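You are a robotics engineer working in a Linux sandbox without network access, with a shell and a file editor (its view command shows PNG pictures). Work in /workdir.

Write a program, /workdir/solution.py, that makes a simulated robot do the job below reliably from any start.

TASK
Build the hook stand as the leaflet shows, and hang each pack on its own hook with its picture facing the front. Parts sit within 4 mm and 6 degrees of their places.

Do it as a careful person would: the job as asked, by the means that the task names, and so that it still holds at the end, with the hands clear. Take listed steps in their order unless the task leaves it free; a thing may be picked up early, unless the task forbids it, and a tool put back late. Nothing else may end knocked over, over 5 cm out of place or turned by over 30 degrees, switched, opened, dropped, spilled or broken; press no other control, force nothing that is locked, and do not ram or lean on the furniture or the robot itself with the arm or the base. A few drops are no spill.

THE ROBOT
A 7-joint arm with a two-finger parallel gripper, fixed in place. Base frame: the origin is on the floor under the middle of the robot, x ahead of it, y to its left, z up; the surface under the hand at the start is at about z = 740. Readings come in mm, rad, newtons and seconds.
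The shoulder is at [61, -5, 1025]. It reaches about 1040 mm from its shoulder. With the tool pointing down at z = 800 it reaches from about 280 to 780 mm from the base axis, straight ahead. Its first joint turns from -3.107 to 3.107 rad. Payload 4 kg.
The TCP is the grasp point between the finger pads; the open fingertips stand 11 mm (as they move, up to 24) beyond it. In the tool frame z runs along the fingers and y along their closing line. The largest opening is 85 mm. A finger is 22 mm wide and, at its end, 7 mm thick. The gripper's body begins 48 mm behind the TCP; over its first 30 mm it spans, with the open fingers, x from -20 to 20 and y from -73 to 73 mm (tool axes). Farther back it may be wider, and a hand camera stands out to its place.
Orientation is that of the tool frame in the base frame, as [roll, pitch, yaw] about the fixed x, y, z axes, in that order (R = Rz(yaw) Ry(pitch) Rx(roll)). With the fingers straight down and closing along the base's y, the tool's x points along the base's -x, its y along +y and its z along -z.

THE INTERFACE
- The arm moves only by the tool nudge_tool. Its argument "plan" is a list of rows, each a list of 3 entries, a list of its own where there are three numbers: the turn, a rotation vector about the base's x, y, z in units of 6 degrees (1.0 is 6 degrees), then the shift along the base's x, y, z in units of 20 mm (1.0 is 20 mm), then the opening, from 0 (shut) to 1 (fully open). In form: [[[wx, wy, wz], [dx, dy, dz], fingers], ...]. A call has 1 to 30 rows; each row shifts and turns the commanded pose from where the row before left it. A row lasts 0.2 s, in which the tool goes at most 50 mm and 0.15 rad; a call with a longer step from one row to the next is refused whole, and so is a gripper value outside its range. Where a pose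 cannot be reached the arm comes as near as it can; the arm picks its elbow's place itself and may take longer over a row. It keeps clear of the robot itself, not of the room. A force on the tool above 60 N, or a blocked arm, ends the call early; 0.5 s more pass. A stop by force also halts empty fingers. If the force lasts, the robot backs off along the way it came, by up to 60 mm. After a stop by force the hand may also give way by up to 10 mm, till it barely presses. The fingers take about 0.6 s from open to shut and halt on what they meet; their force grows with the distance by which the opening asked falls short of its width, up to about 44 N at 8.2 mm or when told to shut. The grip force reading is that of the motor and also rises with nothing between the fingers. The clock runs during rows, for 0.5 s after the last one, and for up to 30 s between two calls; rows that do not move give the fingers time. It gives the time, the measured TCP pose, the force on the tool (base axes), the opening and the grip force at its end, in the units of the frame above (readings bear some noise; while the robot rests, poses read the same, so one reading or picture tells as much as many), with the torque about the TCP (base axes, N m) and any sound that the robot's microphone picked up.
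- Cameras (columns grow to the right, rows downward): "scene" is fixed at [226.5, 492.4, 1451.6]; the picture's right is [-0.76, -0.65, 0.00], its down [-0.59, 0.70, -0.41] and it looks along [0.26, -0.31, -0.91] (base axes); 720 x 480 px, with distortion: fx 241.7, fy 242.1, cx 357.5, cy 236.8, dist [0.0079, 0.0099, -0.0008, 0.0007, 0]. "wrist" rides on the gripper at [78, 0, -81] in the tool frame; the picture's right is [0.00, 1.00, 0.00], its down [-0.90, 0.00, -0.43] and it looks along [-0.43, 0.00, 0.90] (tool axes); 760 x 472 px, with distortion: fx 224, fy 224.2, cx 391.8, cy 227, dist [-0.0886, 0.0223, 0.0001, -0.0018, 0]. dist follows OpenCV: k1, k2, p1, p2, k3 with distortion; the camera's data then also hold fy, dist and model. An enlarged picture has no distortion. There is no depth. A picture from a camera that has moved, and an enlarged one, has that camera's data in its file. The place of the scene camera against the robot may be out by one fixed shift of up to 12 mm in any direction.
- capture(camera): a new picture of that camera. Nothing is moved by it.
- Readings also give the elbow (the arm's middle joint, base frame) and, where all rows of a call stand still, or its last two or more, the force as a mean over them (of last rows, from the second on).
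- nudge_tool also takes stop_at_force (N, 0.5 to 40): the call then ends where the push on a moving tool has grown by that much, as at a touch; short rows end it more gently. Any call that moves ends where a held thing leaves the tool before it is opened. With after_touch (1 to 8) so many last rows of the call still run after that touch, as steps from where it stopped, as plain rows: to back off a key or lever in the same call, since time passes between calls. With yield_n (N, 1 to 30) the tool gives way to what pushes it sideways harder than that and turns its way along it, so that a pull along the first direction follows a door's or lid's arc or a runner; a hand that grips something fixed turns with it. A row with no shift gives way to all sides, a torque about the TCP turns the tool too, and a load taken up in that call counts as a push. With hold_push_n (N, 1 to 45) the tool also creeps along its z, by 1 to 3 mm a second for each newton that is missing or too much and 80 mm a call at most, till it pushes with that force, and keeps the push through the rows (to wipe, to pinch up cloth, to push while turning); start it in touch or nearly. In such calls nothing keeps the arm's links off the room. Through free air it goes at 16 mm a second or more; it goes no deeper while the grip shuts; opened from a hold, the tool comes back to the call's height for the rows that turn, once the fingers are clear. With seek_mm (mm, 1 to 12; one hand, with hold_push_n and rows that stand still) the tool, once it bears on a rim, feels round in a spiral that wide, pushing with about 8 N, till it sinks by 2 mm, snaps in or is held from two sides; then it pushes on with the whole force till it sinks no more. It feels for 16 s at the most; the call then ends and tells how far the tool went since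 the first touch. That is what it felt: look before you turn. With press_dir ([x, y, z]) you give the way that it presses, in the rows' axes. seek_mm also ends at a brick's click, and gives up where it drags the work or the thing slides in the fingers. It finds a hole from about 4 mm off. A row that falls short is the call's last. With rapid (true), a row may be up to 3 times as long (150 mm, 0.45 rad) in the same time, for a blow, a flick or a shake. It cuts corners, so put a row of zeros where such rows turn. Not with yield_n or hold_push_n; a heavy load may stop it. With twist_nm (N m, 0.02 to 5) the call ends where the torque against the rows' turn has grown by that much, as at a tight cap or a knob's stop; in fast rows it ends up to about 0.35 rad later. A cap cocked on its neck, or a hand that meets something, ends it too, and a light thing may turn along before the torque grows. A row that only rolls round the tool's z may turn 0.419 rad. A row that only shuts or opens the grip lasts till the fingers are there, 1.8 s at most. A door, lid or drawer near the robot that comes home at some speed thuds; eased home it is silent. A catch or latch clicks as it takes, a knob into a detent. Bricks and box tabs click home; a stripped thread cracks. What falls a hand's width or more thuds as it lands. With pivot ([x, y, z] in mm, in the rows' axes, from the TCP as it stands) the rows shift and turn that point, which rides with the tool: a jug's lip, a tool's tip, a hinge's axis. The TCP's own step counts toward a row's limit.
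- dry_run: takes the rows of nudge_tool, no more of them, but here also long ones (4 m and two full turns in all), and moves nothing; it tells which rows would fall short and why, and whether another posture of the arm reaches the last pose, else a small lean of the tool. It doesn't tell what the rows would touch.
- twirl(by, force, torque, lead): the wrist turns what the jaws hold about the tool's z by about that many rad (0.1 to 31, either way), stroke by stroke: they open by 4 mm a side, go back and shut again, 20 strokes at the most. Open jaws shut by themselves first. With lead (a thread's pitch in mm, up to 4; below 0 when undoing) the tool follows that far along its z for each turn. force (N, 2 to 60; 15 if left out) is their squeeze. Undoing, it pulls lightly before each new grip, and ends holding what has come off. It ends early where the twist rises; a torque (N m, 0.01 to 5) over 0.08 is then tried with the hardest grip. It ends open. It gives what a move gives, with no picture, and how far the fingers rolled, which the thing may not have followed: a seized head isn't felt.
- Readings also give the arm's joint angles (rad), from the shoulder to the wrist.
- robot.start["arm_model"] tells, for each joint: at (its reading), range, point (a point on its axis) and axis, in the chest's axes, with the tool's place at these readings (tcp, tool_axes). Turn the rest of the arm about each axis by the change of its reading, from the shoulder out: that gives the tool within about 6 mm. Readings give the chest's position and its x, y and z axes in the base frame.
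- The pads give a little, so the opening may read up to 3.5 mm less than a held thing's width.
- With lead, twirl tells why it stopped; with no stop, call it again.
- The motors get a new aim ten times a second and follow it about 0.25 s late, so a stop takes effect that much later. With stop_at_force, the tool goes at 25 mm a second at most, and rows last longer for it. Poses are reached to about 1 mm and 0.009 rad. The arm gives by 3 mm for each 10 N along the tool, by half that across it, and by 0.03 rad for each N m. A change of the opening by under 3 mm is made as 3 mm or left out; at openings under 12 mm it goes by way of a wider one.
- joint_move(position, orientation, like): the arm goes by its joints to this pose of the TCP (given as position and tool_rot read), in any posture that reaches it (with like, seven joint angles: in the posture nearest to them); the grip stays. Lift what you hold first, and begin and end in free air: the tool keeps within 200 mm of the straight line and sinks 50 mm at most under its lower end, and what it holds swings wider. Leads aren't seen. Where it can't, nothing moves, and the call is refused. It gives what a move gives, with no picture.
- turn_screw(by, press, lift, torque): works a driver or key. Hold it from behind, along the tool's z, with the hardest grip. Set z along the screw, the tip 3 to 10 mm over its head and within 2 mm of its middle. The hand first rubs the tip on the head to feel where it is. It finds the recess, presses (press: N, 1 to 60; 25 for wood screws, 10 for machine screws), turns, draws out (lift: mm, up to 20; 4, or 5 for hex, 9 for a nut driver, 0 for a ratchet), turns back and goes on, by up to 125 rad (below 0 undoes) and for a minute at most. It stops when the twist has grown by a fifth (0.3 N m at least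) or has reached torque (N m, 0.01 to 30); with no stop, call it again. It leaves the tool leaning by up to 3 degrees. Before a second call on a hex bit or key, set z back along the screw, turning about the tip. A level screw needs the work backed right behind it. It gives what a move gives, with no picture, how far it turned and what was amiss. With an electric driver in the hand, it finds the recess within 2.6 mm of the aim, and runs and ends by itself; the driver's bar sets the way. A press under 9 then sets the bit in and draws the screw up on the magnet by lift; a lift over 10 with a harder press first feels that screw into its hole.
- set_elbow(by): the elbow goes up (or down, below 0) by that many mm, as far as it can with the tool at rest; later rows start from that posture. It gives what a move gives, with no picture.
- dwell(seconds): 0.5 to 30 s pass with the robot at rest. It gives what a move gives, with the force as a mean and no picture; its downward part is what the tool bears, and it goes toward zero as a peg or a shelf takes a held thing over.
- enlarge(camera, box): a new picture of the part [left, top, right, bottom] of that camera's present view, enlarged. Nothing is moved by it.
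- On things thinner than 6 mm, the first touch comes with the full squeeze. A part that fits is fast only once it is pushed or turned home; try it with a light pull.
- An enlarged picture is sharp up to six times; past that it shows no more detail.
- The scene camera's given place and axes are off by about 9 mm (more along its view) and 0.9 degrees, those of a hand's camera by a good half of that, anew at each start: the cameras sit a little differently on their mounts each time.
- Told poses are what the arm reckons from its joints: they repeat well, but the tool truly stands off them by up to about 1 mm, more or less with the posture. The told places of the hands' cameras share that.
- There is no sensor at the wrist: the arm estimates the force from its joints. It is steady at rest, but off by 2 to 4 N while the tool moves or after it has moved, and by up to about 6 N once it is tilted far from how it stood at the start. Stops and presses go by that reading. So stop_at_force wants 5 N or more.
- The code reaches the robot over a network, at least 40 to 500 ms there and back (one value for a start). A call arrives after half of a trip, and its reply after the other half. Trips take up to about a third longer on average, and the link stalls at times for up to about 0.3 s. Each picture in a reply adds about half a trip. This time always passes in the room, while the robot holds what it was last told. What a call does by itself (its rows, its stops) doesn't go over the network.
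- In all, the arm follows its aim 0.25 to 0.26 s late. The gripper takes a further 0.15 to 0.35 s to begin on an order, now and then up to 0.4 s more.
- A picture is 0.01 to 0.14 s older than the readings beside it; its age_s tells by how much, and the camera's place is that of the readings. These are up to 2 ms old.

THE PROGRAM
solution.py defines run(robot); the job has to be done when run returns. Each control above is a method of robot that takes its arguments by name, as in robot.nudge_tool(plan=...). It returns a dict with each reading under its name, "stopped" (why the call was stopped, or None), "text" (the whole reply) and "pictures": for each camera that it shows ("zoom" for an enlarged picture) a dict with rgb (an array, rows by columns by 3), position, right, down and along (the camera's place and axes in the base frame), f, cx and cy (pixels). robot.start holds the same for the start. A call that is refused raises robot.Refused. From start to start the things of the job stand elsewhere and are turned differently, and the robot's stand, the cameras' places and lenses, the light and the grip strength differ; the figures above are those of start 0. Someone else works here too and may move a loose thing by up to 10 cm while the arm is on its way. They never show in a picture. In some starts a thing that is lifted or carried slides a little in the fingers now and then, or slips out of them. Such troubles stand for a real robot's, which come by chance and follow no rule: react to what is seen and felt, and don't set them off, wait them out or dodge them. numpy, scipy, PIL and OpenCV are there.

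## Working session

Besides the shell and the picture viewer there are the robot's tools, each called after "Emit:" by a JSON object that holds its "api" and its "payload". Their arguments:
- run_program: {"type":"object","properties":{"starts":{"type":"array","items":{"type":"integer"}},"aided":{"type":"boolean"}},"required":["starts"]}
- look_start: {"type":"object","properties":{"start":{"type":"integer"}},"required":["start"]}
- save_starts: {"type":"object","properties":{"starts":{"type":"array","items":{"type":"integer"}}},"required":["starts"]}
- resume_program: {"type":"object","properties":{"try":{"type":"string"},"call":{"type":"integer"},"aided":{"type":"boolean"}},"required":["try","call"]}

Start 0 reads:
time_s: 0.0
position: [405.7, 216.7, 1086.5]
tool_rot: [-3.141, 0.0, -3.14]
force: [0.0, 0.0, 0.0]
wrist_torque: [0.0, 0.0, 0.0]
grip_width: 85.1
finger_force: 0.1
joint angles: [0.122, 0.281, -0.59, 1.447, 0.155, 1.459, 2.431]
elbow: [174.1, 7.1, 1430.0]
chest position: [0.0, 0.0, 1024.6]
chest axes: [[1.0, 0.0, 0.0], [0.0, 1.0, 0.0], [0.0, 0.0, 1.0]]
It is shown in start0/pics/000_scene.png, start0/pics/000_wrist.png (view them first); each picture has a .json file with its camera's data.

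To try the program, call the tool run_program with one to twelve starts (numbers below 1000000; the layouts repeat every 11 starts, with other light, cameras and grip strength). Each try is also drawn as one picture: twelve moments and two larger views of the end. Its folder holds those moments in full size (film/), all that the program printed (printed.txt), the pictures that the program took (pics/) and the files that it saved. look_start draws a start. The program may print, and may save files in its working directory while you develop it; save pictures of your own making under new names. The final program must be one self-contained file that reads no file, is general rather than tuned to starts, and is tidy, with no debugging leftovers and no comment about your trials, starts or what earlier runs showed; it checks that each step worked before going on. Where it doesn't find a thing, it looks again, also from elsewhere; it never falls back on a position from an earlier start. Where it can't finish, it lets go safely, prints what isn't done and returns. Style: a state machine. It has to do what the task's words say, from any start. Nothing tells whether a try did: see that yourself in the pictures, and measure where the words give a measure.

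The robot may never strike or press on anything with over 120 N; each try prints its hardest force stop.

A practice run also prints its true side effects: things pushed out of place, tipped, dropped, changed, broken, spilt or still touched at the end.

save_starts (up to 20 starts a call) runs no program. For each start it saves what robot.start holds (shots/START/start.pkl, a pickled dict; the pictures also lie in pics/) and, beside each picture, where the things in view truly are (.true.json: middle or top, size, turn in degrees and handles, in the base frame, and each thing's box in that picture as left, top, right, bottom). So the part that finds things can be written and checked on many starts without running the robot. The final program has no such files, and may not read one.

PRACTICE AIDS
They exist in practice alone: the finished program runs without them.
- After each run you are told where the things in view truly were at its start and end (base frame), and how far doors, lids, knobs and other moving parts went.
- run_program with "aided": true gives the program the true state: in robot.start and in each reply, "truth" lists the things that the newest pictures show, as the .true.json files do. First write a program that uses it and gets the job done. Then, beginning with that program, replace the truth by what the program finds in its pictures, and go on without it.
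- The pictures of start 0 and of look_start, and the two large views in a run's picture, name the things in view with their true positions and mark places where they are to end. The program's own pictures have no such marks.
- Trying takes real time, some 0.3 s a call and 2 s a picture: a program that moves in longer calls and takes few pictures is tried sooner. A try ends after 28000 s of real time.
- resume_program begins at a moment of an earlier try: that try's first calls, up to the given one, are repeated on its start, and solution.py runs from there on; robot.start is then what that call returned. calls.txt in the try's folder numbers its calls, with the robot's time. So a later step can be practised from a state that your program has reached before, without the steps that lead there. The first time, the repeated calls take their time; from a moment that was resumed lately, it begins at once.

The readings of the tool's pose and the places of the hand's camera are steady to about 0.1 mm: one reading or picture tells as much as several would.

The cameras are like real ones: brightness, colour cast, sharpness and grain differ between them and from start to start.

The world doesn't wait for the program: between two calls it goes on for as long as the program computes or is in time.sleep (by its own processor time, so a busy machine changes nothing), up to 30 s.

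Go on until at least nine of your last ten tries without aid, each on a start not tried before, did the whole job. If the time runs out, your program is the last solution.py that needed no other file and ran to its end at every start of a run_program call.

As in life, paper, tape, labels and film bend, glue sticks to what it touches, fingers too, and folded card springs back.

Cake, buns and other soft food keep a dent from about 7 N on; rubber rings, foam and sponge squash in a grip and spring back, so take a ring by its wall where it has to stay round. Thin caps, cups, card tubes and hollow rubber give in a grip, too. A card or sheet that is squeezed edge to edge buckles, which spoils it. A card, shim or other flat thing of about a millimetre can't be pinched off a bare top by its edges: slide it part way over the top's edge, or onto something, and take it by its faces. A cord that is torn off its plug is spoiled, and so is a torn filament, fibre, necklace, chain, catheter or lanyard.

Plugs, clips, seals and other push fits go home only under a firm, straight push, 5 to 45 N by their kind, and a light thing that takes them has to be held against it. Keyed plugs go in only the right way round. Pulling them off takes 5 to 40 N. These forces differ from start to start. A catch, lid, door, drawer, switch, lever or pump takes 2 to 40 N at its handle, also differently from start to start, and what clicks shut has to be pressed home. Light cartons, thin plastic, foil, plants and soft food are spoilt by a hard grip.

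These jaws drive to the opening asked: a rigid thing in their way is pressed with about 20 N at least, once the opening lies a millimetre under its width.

```bash
cd /workdir; ls -laR . | head -50; cat start0/pics/*.json; nproc; free -g; python3 -c "import cv2, scipy, numpy; print(cv2.__version__, scipy.__version__, numpy.__version__)"
```

```text
.:
total 16
drwxr-xr-x  4 agent agent 4096 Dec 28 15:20 .
drwxr-xr-x 22 root  root  4096 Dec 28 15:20 ..
drwxr-xr-x  2 agent agent 4096 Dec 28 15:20 pics
drwxr-xr-x  3 agent agent 4096 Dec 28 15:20 start0

./pics:
total 8
drwxr-xr-x 2 agent agent 4096 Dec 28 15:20 .
drwxr-xr-x 4 agent agent 4096 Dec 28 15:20 ..

./start0:
total 12
drwxr-xr-x 3 agent agent 4096 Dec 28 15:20 .
drwxr-xr-x 4 agent agent 4096 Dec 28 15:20 ..
drwxr-xr-x 2 agent agent 4096 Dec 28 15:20 pics

./start0/pics:
total 1088
drwxr-xr-x 2 agent agent   4096 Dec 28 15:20 .
drwxr-xr-x 3 agent agent   4096 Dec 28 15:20 ..
-rw-r--r-- 1 agent agent    274 Jan  1  1970 000_scene.json
-rw-r--r-- 1 agent agent 509287 Jan  1  1970 000_scene.png
-rw-r--r-- 1 agent agent    272 Jan  1  1970 000_wrist.json
-rw-r--r-- 1 agent agent 582708 Jan  1  1970 000_wrist.png
{"position": [226.5, 492.4, 1451.6], "right": [-0.7634, -0.646, 0.0], "down": [-0.5905, 0.6978, -0.4053], "along": [0.2618, -0.3094, -0.9142], "f": 241.7, "cx": 357.5, "cy": 236.8, "fy": 242.1, "dist": [0.0079, 0.0099, -0.0008, 0.0007, 0], "model": "radial", "age_s": 0.085}{"position": [327.3, 217.2, 1167.9], "right": [-0.0019, 1.0, 0.0008], "down": [0.9036, 0.0014, 0.4285], "along": [0.4285, 0.0014, -0.9036], "f": 224.0, "cx": 391.8, "cy": 227.0, "fy": 224.2, "dist": [-0.0886, 0.0223, 0.0001, -0.0018, 0], "model": "radial", "age_s": 0.016}2
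               total        used        free      shared  buff/cache   available
Mem:               3           0           3           0           0           3
Swap:              0           0           0
4.12.0 1.16.1 2.3.5
```

View /workdir/start0/pics/000_scene.png

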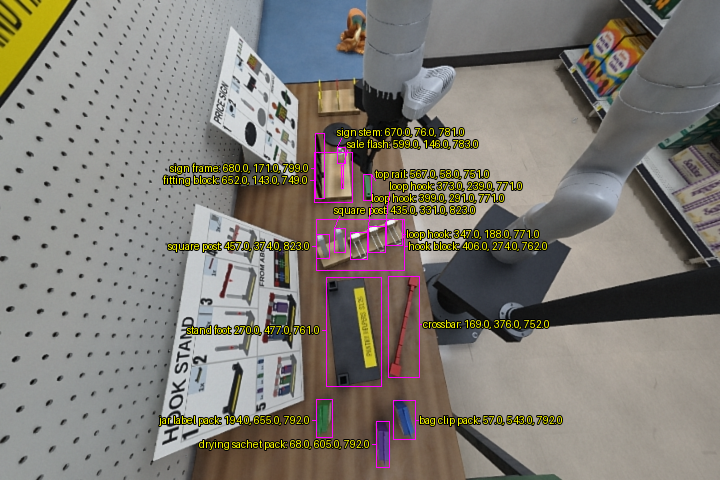

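View /workdir/start0/pics/000_wrist.png

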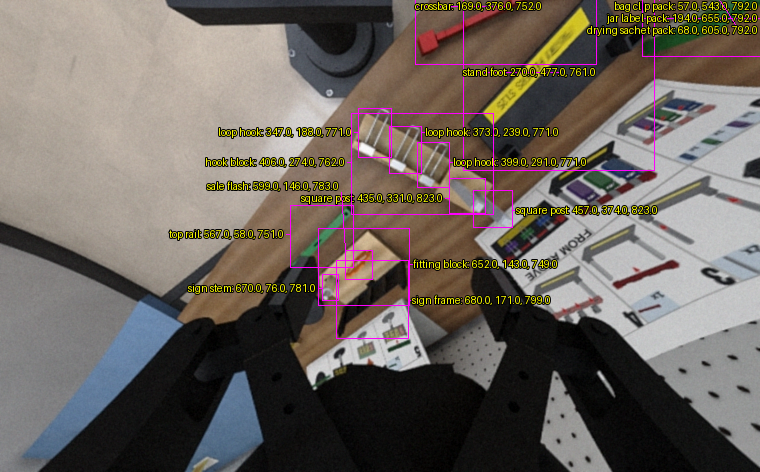

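Emit:
{"api": "save_starts", "payload": {"starts": [0,1,2,3,4,5,6,7,8,9,10]}}

```text
shots/0: start.pkl, pics/000_scene.true.json, pics/000_wrist.true.json
shots/1: start.pkl, pics/000_scene.true.json, pics/000_wrist.true.json
shots/2: start.pkl, pics/000_scene.true.json, pics/000_wrist.true.json
shots/3: start.pkl, pics/000_scene.true.json, pics/000_wrist.true.json
shots/4: start.pkl, pics/000_scene.true.json, pics/000_wrist.true.json
shots/5: start.pkl, pics/000_scene.true.json, pics/000_wrist.true.json
shots/6: start.pkl, pics/000_scene.true.json, pics/000_wrist.true.json
shots/7: start.pkl, pics/000_scene.true.json, pics/000_wrist.true.json
shots/8: start.pkl, pics/000_scene.true.json, pics/000_wrist.true.json
shots/9: start.pkl, pics/000_scene.true.json, pics/000_wrist.true.json
shots/10: start.pkl, pics/000_scene.true.json, pics/000_wrist.true.json
```

```bash
cd /workdir; ls -R shots/0; cat shots/0/pics/000_scene.true.json; echo; python3 -c "
import pickle
s=pickle.load(open('shots/0/start.pkl','rb'))
for k,v in s.items():
    if k=='pictures':
        for c,p in v.items(): print(c,{a:(b if a!='rgb' else b.shape) for a,b in p.items()})
    else: print(k,v)
"
```

```text
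shots/0:
pics
start.pkl

shots/0/pics:
000_scene.json
000_scene.png
000_scene.true.json
000_wrist.json
000_wrist.png
000_wrist.true.json
{"time_s": 0.0, "things": [{"name": "stand foot", "centre": [270.0, 477.0, 761.0], "size": [260.0, 110.0, 42.0], "yaw": -41.0, "tilt": 0, "foot_top_z": [740.0, 782.0], "box": [326, 277, 381, 386]}, {"name": "square post", "centre": [457.0, 374.0, 823.0], "size": [15.0, 15.0, 150.0], "yaw": -27.0, "tilt": 0, "foot_top_z": [748.0, 898.0], "box": [316, 234, 329, 258]}, {"name": "square post", "centre": [435.0, 331.0, 823.0], "size": [15.0, 15.0, 150.0], "yaw": -27.0, "tilt": 0, "foot_top_z": [748.0, 898.0], "box": [334, 228, 345, 252]}, {"name": "crossbar", "centre": [169.0, 376.0, 752.0], "size": [254.0, 24.0, 25.0], "yaw": -66.0, "tilt": 0, "foot_top_z": [740.0, 765.0], "box": [388, 276, 419, 377]}, {"name": "loop hook", "centre": [399.0, 291.0, 771.0], "size": [26.0, 76.0, 32.0], "yaw": -117.0, "tilt": 1, "foot_top_z": [754.0, 788.0], "box": [350, 232, 367, 259]}, {"name": "bag clip pack", "centre": [57.0, 543.0, 792.0], "size": [46.0, 22.0, 104.0], "yaw": -35.0, "tilt": 0, "foot_top_z": [740.0, 844.0], "box": [393, 400, 415, 439]}, {"name": "loop hook", "centre": [373.0, 239.0, 771.0], "size": [26.0, 76.0, 32.0], "yaw": -117.0, "tilt": 1, "foot_top_z": [754.0, 788.0], "box": [368, 226, 385, 252]}, {"name": "jar label pack", "centre": [194.0, 655.0, 792.0], "size": [46.0, 22.0, 104.0], "yaw": -50.0, "tilt": 0, "foot_top_z": [740.0, 844.0], "box": [316, 399, 332, 437]}, {"name": "loop hook", "centre": [347.0, 188.0, 771.0], "size": [26.0, 76.0, 32.0], "yaw": -117.0, "tilt": 1, "foot_top_z": [754.0, 788.0], "box": [386, 219, 402, 245]}, {"name": "drying sachet pack", "centre": [68.0, 605.0, 792.0], "size": [46.0, 22.0, 104.0], "yaw": -51.0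, "tilt": 0, "foot_top_z": [740.0, 844.0], "box": [376, 421, 389, 467]}, {"name": "hook block", "centre": [406.0, 274.0, 762.0], "size": [265.0, 65.0, 45.0], "yaw": -117.0, "tilt": 0, "foot_top_z": [740.0, 785.0], "box": [316, 219, 404, 270]}, {"name": "sale flash", "centre": [599.0, 146.0, 783.0], "size": [84.0, 3.0, 73.0], "yaw": -45.0, "tilt": 0, "foot_top_z": [747.0, 820.0], "box": [341, 165, 343, 188]}, {"name": "top rail", "centre": [567.0, 58.0, 751.0], "size": [207.0, 16.0, 22.0], "yaw": -45.0, "tilt": 0, "foot_top_z": [740.0, 762.0], "box": [363, 174, 371, 200]}, {"name": "sign frame", "centre": [680.0, 171.0, 799.0], "size": [201.0, 24.0, 108.0], "yaw": -45.0, "tilt": 0, "foot_top_z": [745.0, 853.0], "box": [315, 133, 324, 198]}, {"name": "fitting block", "centre": [652.0, 143.0, 749.0], "size": [190.0, 125.0, 19.0], "yaw": -45.0, "tilt": 0, "foot_top_z": [740.0, 759.0], "box": [314, 152, 352, 202]}, {"name": "sign stem", "centre": [670.0, 76.0, 781.0], "size": [24.0, 24.0, 72.0], "yaw": 135.0, "tilt": 0, "foot_top_z": [745.0, 817.0], "box": [337, 147, 345, 163]}]}
stopped None
text time_s: 0.0
position: [405.7, 216.7, 1086.5]
tool_rot: [-3.141, 0.0, -3.14]
force: [0.0, 0.0, 0.0]
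wrist_torque: [0.0, 0.0, 0.0]
grip_width: 85.1
finger_force: 0.1
joint angles: [0.122, 0.281, -0.59, 1.447, 0.155, 1.459, 2.431]
elbow: [174.1, 7.1, 1430.0]
chest position: [0.0, 0.0, 1024.6]
chest axes: [[1.0, 0.0, 0.0], [0.0, 1.0, 0.0], [0.0, 0.0, 1.0]]
time_s 0.0
position [405.7, 216.7, 1086.5]
tool_rot [-3.141, 0.0, -3.14]
force [0.0, 0.0, 0.0]
wrist_torque [0.0, 0.0, 0.0]
grip_width 85.1
finger_force 0.1
joint angles [0.122, 0.281, -0.59, 1.447, 0.155, 1.459, 2.431]
elbow [174.1, 7.1, 1430.0]
chest position [0.0, 0.0, 1024.6]
chest axes [[1.0, 0.0, 0.0], [0.0, 1.0, 0.0], [0.0, 0.0, 1.0]]
scene {'position': array([ 226.5,  492.4, 1451.6]), 'right': array([-0.7634, -0.646 ,  0.    ]), 'down': array([-0.5905,  0.6978, -0.4053]), 'along': array([ 0.2618, -0.3094, -0.9142]), 'f': 241.7, 'cx': 357.5, 'cy': 236.8, 'fy': 242.1, 'dist': array([ 0.0079,  0.0099, -0.0008,  0.0007,  0.    ]), 'model': 'radial', 'age_s': 0.085, 'rgb': (480, 720, 3)}
wrist {'position': array([ 327.3,  217.2, 1167.9]), 'right': array([-1.9e-03,  1.0e+00,  8.0e-04]), 'down': array([0.9036, 0.0014, 0.4285]), 'along': array([ 0.4285,  0.0014, -0.9036]), 'f': 224.0, 'cx': 391.8, 'cy': 227.0, 'fy': 224.2, 'dist': array([-0.0886,  0.0223,  0.0001, -0.0018,  0.    ]), 'model': 'radial', 'age_s': 0.016, 'rgb': (472, 760, 3)}
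arm_model {'at': [0.122, 0.2817, -0.59062, 1.44758, 0.15568, 1.45979, 2.43194], 'range': [[-3.05433, 3.05433], [-2.19911, 2.19911], [-3.05433, 3.05433], [0.03491, 2.53073], [-3.05433, 3.05433], [-2.04204, 2.04204], [-3.05433, 3.05433]], 'point': [[60.0, 0.0, -128.4], [60.7, -5.3, 0.0], [119.5, -4.5, 202.1], [173.5, 7.4, 405.2], [326.3, 147.5, 383.0], [405.9, 216.4, 371.2], [405.7, 216.6, 203.8]], 'axis': [[0.0, 0.0, 1.0], [-0.1217, 0.9926, 0.0], [-0.276, -0.0338, -0.9606], [-0.632, 0.7593, 0.1548], [-0.7526, -0.6491, 0.1111], [-0.6531, 0.7573, 0.0007], [0.0006, -0.0004, 1.0]], 'slides': [False, False, False, False, False, False, False], 'tcp': [405.6, 216.7, 61.7], 'tool_axes': [[-1.0, -0.0019, 0.0006], [-0.0019, 1.0, 0.0004], [-0.0006, 0.0004, -1.0]]}
```

```bash
cd /workdir; python3 -c "
import pickle,json
import numpy as np
for i in range(11):
    s=pickle.load(open(f'shots/{i}/start.pkl','rb'))
    print('=====',i,s['position'],s['tool_rot'],s['joint angles'],s['chest position'], s['scene']['position'], s['scene']['along'],s['scene']['f'],s['scene']['rgb'].shape,s['wrist']['f'],s['wrist']['rgb'].shape)
    t={}
    for c in ['scene','wrist']:
        for th in json.load(open(f'shots/{i}/pics/000_{c}.true.json'))['things']:
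            t[(th['name'],tuple(th['centre']))]=th
    for k in sorted(t):
        th=t[k]
        print('   ',th['name'],th['centre'],th['size'],th['yaw'],th['tilt'],th['foot_top_z'],{a:b for a,b in th.items() if a not in ('name','centre','size','yaw','tilt','foot_top_z','box')})
"
```

```text
Traceback (most recent call last):
  File "<string>", line 6, in <module>
    print('=====',i,s['position'],s['tool_rot'],s['joint angles'],s['chest position'], s['scene']['position'], s['scene']['along'],s['scene']['f'],s['scene']['rgb'].shape,s['wrist']['f'],s['wrist']['rgb'].shape)
                                                                                       ~^^^^^^^^^
KeyError: 'scene'
```

```bash
cd /workdir; mkdir -p v; python3 -c "
import cv2, numpy as np
ims=[cv2.imread(f'shots/{i}/pics/000_scene.png') for i in range(11)]
print([i.shape for i in ims])
ims=[cv2.resize(i,(720,480)) for i in ims]+[np.zeros((480,720,3),np.uint8)]
cv2.imwrite('v/a.png',np.vstack([np.hstack(ims[0:2]),np.hstack(ims[2:4]),np.hstack(ims[4:6])]))
cv2.imwrite('v/b.png',np.vstack([np.hstack(ims[6:8]),np.hstack(ims[8:10]),np.hstack(ims[10:12])]))
"
```

```text
[(480, 720, 3), (480, 720, 3), (480, 720, 3), (480, 720, 3), (480, 720, 3), (480, 720, 3), (480, 720, 3), (480, 720, 3), (480, 720, 3), (480, 720, 3), (480, 720, 3)]
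```

```bash
cd /workdir; python3 -c "
import pickle,json
import numpy as np
for i in range(11):
    s=pickle.load(open(f'shots/{i}/start.pkl','rb'))
    P=s['pictures']
    print('=====',i,s['position'],s['tool_rot'],s['joint angles'],s['chest position'], P['scene']['position'], P['scene']['along'],P['scene']['f'],P['wrist']['f'],P['wrist']['rgb'].shape)
    t={}
    for c in ['scene','wrist']:
        for th in json.load(open(f'shots/{i}/pics/000_{c}.true.json'))['things']:
            t[(th['name'],tuple(th['centre']))]=th
    for k in sorted(t):
        th=t[k]
        print('   ',th['name'],th['centre'],th['size'],th['yaw'],th['tilt'],th['foot_top_z'],{a:b for a,b in th.items() if a not in ('name','centre','size','yaw','tilt','foot_top_z','box')})
"
```

```text
===== 0 [405.7, 216.7, 1086.5] [-3.141, 0.0, -3.14] [0.122, 0.281, -0.59, 1.447, 0.155, 1.459, 2.431] [0.0, 0.0, 1024.6] [ 226.5  492.4 1451.6] [ 0.2618 -0.3094 -0.9142] 241.7 224.0 (472, 760, 3)
    bag clip pack [57.0, 543.0, 792.0] [46.0, 22.0, 104.0] -35.0 0 [740.0, 844.0] {}
    crossbar [169.0, 376.0, 752.0] [254.0, 24.0, 25.0] -66.0 0 [740.0, 765.0] {}
    drying sachet pack [68.0, 605.0, 792.0] [46.0, 22.0, 104.0] -51.0 0 [740.0, 844.0] {}
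    fitting block [652.0, 143.0, 749.0] [190.0, 125.0, 19.0] -45.0 0 [740.0, 759.0] {}
    hook block [406.0, 274.0, 762.0] [265.0, 65.0, 45.0] -117.0 0 [740.0, 785.0] {}
    jar label pack [194.0, 655.0, 792.0] [46.0, 22.0, 104.0] -50.0 0 [740.0, 844.0] {}
    loop hook [347.0, 188.0, 771.0] [26.0, 76.0, 32.0] -117.0 1 [754.0, 788.0] {}
    loop hook [373.0, 239.0, 771.0] [26.0, 76.0, 32.0] -117.0 1 [754.0, 788.0] {}
    loop hook [399.0, 291.0, 771.0] [26.0, 76.0, 32.0] -117.0 1 [754.0, 788.0] {}
    sale flash [599.0, 146.0, 783.0] [84.0, 3.0, 73.0] -45.0 0 [747.0, 820.0] {}
    sign frame [680.0, 171.0, 799.0] [201.0, 24.0, 108.0] -45.0 0 [745.0, 853.0] {}
    sign stem [670.0, 76.0, 781.0] [24.0, 24.0, 72.0] 135.0 0 [745.0, 817.0] {}
    square post [435.0, 331.0, 823.0] [15.0, 15.0, 150.0] -27.0 0 [748.0, 898.0] {}
    square post [457.0, 374.0, 823.0] [15.0, 15.0, 150.0] -27.0 0 [748.0, 898.0] {}
    stand foot [270.0, 477.0, 761.0] [260.0, 110.0, 42.0] -41.0 0 [740.0, 782.0] {}
    top rail [567.0, 58.0, 751.0] [207.0, 16.0, 22.0] -45.0 0 [740.0, 762.0] {}
===== 1 [229.6, 398.6, 1083.4] [-3.142, 0.0, 3.142] [1.197, 0.29, 0.044, 1.393, -0.012, 1.459, 1.988] [-0.1, 0.1, 1024.7] [  66.   646.  1295.6] [ 0.6418 -0.1599 -0.75  ] 287.1 224.0 (472, 760, 3)
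    bag clip pack [213.0, 645.0, 792.0] [46.0, 22.0, 104.0] -24.0 0 [740.0, 844.0] {}
    crossbar [275.0, 406.0, 752.0] [254.0, 24.0, 25.0] -30.0 0 [740.0, 765.0] {}
    drying sachet pack [174.0, 572.0, 792.0] [46.0, 22.0, 104.0] -63.0 0 [740.0, 844.0] {}
    jar label pack [322.0, 719.0, 792.0] [46.0, 22.0, 104.0] -73.0 0 [740.0, 844.0] {}
    loop hook [477.0, 298.0, 771.0] [26.0, 76.0, 32.0] -156.0 1 [754.0, 788.0] {}
    loop hook [530.0, 321.0, 771.0] [26.0, 76.0, 32.0] -156.0 1 [754.0, 788.0] {}
    loop hook [583.0, 344.0, 771.0] [26.0, 76.0, 32.0] -156.0 1 [754.0, 788.0] {}
    square post [636.0, 353.0, 823.0] [15.0, 15.0, 150.0] -66.0 0 [748.0, 898.0] {}
    square post [680.0, 372.0, 823.0] [15.0, 15.0, 150.0] -66.0 0 [748.0, 898.0] {}
    stand foot [428.0, 554.0, 761.0] [260.0, 110.0, 42.0] -35.0 0 [740.0, 782.0] {}
===== 2 [460.2, -9.6, 1047.6] [-3.14, 0.002, 3.14] [2.196, -0.792, 1.396, 1.62, 0.784, 1.66, 2.358] [-0.1, 0.1, 1024.8] [  67.7  500.1 1296.8] [ 0.714   0.0024 -0.7001] 258.1 224.0 (472, 760, 3)
    bag clip pack [252.0, 619.0, 792.0] [46.0, 22.0, 104.0] 140.0 0 [740.0, 844.0] {}
    crossbar [244.0, 417.0, 752.0] [254.0, 24.0, 25.0] -46.0 0 [740.0, 765.0] {}
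    drying sachet pack [231.0, 571.0, 792.0] [46.0, 22.0, 104.0] -57.0 0 [740.0, 844.0] {}
    jar label pack [324.0, 668.0, 792.0] [46.0, 22.0, 104.0] -47.0 0 [740.0, 844.0] {}
    loop hook [532.0, 245.0, 771.0] [26.0, 76.0, 32.0] -134.0 1 [754.0, 788.0] {}
    loop hook [572.0, 287.0, 771.0] [26.0, 76.0, 32.0] -134.0 1 [754.0, 788.0] {}
    loop hook [612.0, 329.0, 771.0] [26.0, 76.0, 32.0] -134.0 1 [754.0, 788.0] {}
    sale flash [740.0, 146.0, 783.0] [84.0, 3.0, 73.0] -45.0 0 [747.0, 820.0] {}
    square post [657.0, 357.0, 823.0] [15.0, 15.0, 150.0] -44.0 0 [748.0, 898.0] {}
    square post [691.0, 392.0, 823.0] [15.0, 15.0, 150.0] -44.0 0 [748.0, 898.0] {}
    stand foot [411.0, 487.0, 761.0] [260.0, 110.0, 42.0] -42.0 0 [740.0, 782.0] {}
    top rail [709.0, 58.0, 751.0] [207.0, 16.0, 22.0] -45.0 0 [740.0, 762.0] {}
===== 3 [460.0, 289.7, 1066.3] [3.14, 0.0, 3.141] [0.529, 0.452, -0.161, 1.216, 0.068, 1.478, 2.463] [-0.1, -0.1, 1024.8] [ 399.7 -626.6 1306.4] [-0.0123  0.9422 -0.335 ] 324.2 224.0 (472, 760, 3)
    bag clip pack [202.0, 590.0, 792.0] [46.0, 22.0, 104.0] -68.0 0 [740.0, 844.0] {}
    crossbar [309.0, 375.0, 752.0] [254.0, 24.0, 25.0] -41.0 0 [740.0, 765.0] {}
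    drying sachet pack [266.0, 523.0, 792.0] [46.0, 22.0, 104.0] -61.0 0 [740.0, 844.0] {}
    hook block [579.0, 259.0, 762.0] [265.0, 65.0, 45.0] -146.0 0 [740.0, 785.0] {}
    jar label pack [279.0, 615.0, 792.0] [46.0, 22.0, 104.0] -25.0 0 [740.0, 844.0] {}
    loop hook [486.0, 213.0, 771.0] [26.0, 76.0, 32.0] -146.0 1 [754.0, 788.0] {}
    loop hook [534.0, 245.0, 771.0] [26.0, 76.0, 32.0] -146.0 1 [754.0, 788.0] {}
    loop hook [582.0, 277.0, 771.0] [26.0, 76.0, 32.0] -146.0 1 [754.0, 788.0] {}
    sale flash [740.0, 146.0, 783.0] [84.0, 3.0, 73.0] -45.0 0 [747.0, 820.0] {}
    square post [633.0, 295.0, 823.0] [15.0, 15.0, 150.0] -56.0 0 [748.0, 898.0] {}
    square post [673.0, 322.0, 823.0] [15.0, 15.0, 150.0] -56.0 0 [748.0, 898.0] {}
    stand foot [460.0, 511.0, 761.0] [260.0, 110.0, 42.0] 145.0 0 [740.0, 782.0] {}
===== 4 [247.6, 387.4, 1081.1] [3.14, 0.0, 3.142] [1.054, 0.288, -0.087, 1.405, 0.024, 1.449, 2.002] [-0.1, -0.0, 1025.0] [ 407.1 -631.  1460.5] [ 0.2885  0.7645 -0.5765] 277.6 224.0 (472, 760, 3)
    bag clip pack [320.0, 768.0, 792.0] [46.0, 22.0, 104.0] 21.0 0 [740.0, 844.0] {}
    crossbar [99.0, 615.0, 752.0] [254.0, 24.0, 25.0] 145.0 0 [740.0, 765.0] {}
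    drying sachet pack [110.0, 719.0, 792.0] [46.0, 22.0, 104.0] -44.0 0 [740.0, 844.0] {}
    hook block [501.0, 425.0, 762.0] [265.0, 65.0, 45.0] -144.0 0 [740.0, 785.0] {}
    jar label pack [295.0, 668.0, 792.0] [46.0, 22.0, 104.0] -29.0 0 [740.0, 844.0] {}
    loop hook [409.0, 375.0, 771.0] [26.0, 76.0, 32.0] -144.0 1 [754.0, 788.0] {}
    loop hook [456.0, 409.0, 771.0] [26.0, 76.0, 32.0] -144.0 1 [754.0, 788.0] {}
    loop hook [503.0, 444.0, 771.0] [26.0, 76.0, 32.0] -144.0 1 [754.0, 788.0] {}
    square post [552.0, 464.0, 823.0] [15.0, 15.0, 150.0] -54.0 0 [748.0, 898.0] {}
    square post [591.0, 492.0, 823.0] [15.0, 15.0, 150.0] -54.0 0 [748.0, 898.0] {}
    stand foot [376.0, 526.0, 761.0] [260.0, 110.0, 42.0] -137.0 0 [740.0, 782.0] {}
===== 5 [447.5, 95.3, 1045.4] [3.14, 0.0, -3.14] [-0.499, 0.401, -1.058, 1.576, 0.353, 1.372, 2.548] [-0.0, 0.0, 1024.9] [  65.4  649.3 1454.8] [ 0.6211 -0.0284 -0.7832] 264.5 224.0 (472, 760, 3)
    bag clip pack [155.0, 566.0, 792.0] [46.0, 22.0, 104.0] -17.0 0 [740.0, 844.0] {}
    crossbar [177.0, 436.0, 752.0] [254.0, 24.0, 25.0] -48.0 0 [740.0, 765.0] {}
    drying sachet pack [78.0, 634.0, 792.0] [46.0, 22.0, 104.0] -18.0 0 [740.0, 844.0] {}
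    fitting block [687.0, 178.0, 749.0] [190.0, 125.0, 19.0] -45.0 0 [740.0, 759.0] {}
    hook block [441.0, 305.0, 762.0] [265.0, 65.0, 45.0] -112.0 0 [740.0, 785.0] {}
    jar label pack [181.0, 690.0, 792.0] [46.0, 22.0, 104.0] 116.0 0 [740.0, 844.0] {}
    loop hook [389.0, 214.0, 771.0] [26.0, 76.0, 32.0] -112.0 1 [754.0, 788.0] {}
    loop hook [411.0, 268.0, 771.0] [26.0, 76.0, 32.0] -112.0 1 [754.0, 788.0] {}
    loop hook [433.0, 322.0, 771.0] [26.0, 76.0, 32.0] -112.0 1 [754.0, 788.0] {}
    sale flash [634.0, 182.0, 783.0] [84.0, 3.0, 73.0] -45.0 0 [747.0, 820.0] {}
    sign frame [716.0, 206.0, 799.0] [201.0, 24.0, 108.0] -45.0 0 [745.0, 853.0] {}
    sign stem [705.0, 111.0, 781.0] [24.0, 24.0, 72.0] 135.0 0 [745.0, 817.0] {}
    square post [465.0, 365.0, 823.0] [15.0, 15.0, 150.0] -22.0 0 [748.0, 898.0] {}
    square post [483.0, 409.0, 823.0] [15.0, 15.0, 150.0] -22.0 0 [748.0, 898.0] {}
    stand foot [337.0, 555.0, 761.0] [260.0, 110.0, 42.0] -58.0 0 [740.0, 782.0] {}
    top rail [602.0, 93.0, 751.0] [207.0, 16.0, 22.0] -45.0 0 [740.0, 762.0] {}
===== 6 [145.6, 436.1, 1018.4] [3.141, 0.0, -3.141] [1.325, 0.351, -0.072, 1.517, 0.024, 1.272, 1.744] [-0.1, -0.1, 1024.8] [ 403.9 -475.8 1311.2] [ 0.1545  0.978  -0.1399] 293.7 224.0 (472, 760, 3)
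    bag clip pack [238.0, 580.0, 792.0] [46.0, 22.0, 104.0] 52.0 0 [740.0, 844.0] {}
    crossbar [197.0, 435.0, 752.0] [254.0, 24.0, 25.0] -30.0 0 [740.0, 765.0] {}
    drying sachet pack [189.0, 640.0, 792.0] [46.0, 22.0, 104.0] -32.0 0 [740.0, 844.0] {}
    jar label pack [316.0, 626.0, 792.0] [46.0, 22.0, 104.0] -90.0 0 [740.0, 844.0] {}
    loop hook [441.0, 226.0, 771.0] [26.0, 76.0, 32.0] -149.0 1 [754.0, 788.0] {}
    loop hook [491.0, 256.0, 771.0] [26.0, 76.0, 32.0] -149.0 1 [754.0, 788.0] {}
    loop hook [540.0, 286.0, 771.0] [26.0, 76.0, 32.0] -149.0 1 [754.0, 788.0] {}
    snack box [40.0, 684.0, 750.0] [115.0, 52.0, 20.0] 48.0 0 [740.0, 760.0] {}
    square post [592.0, 301.0, 823.0] [15.0, 15.0, 150.0] -59.0 0 [748.0, 898.0] {}
    square post [633.0, 326.0, 823.0] [15.0, 15.0, 150.0] -59.0 0 [748.0, 898.0] {}
    stand foot [434.0, 487.0, 761.0] [260.0, 110.0, 42.0] -58.0 0 [740.0, 782.0] {}Traceback (most recent call last):
  File "<string>", line 14, in <module>
    print('   ',th['name'],th['centre'],th['size'],th['yaw'],th['tilt'],th['foot_top_z'],{a:b for a,b in th.items() if a not in ('name','centre','size','yaw','tilt','foot_top_z','box')})
                                        ~~^^^^^^^^
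KeyError: 'size'
```

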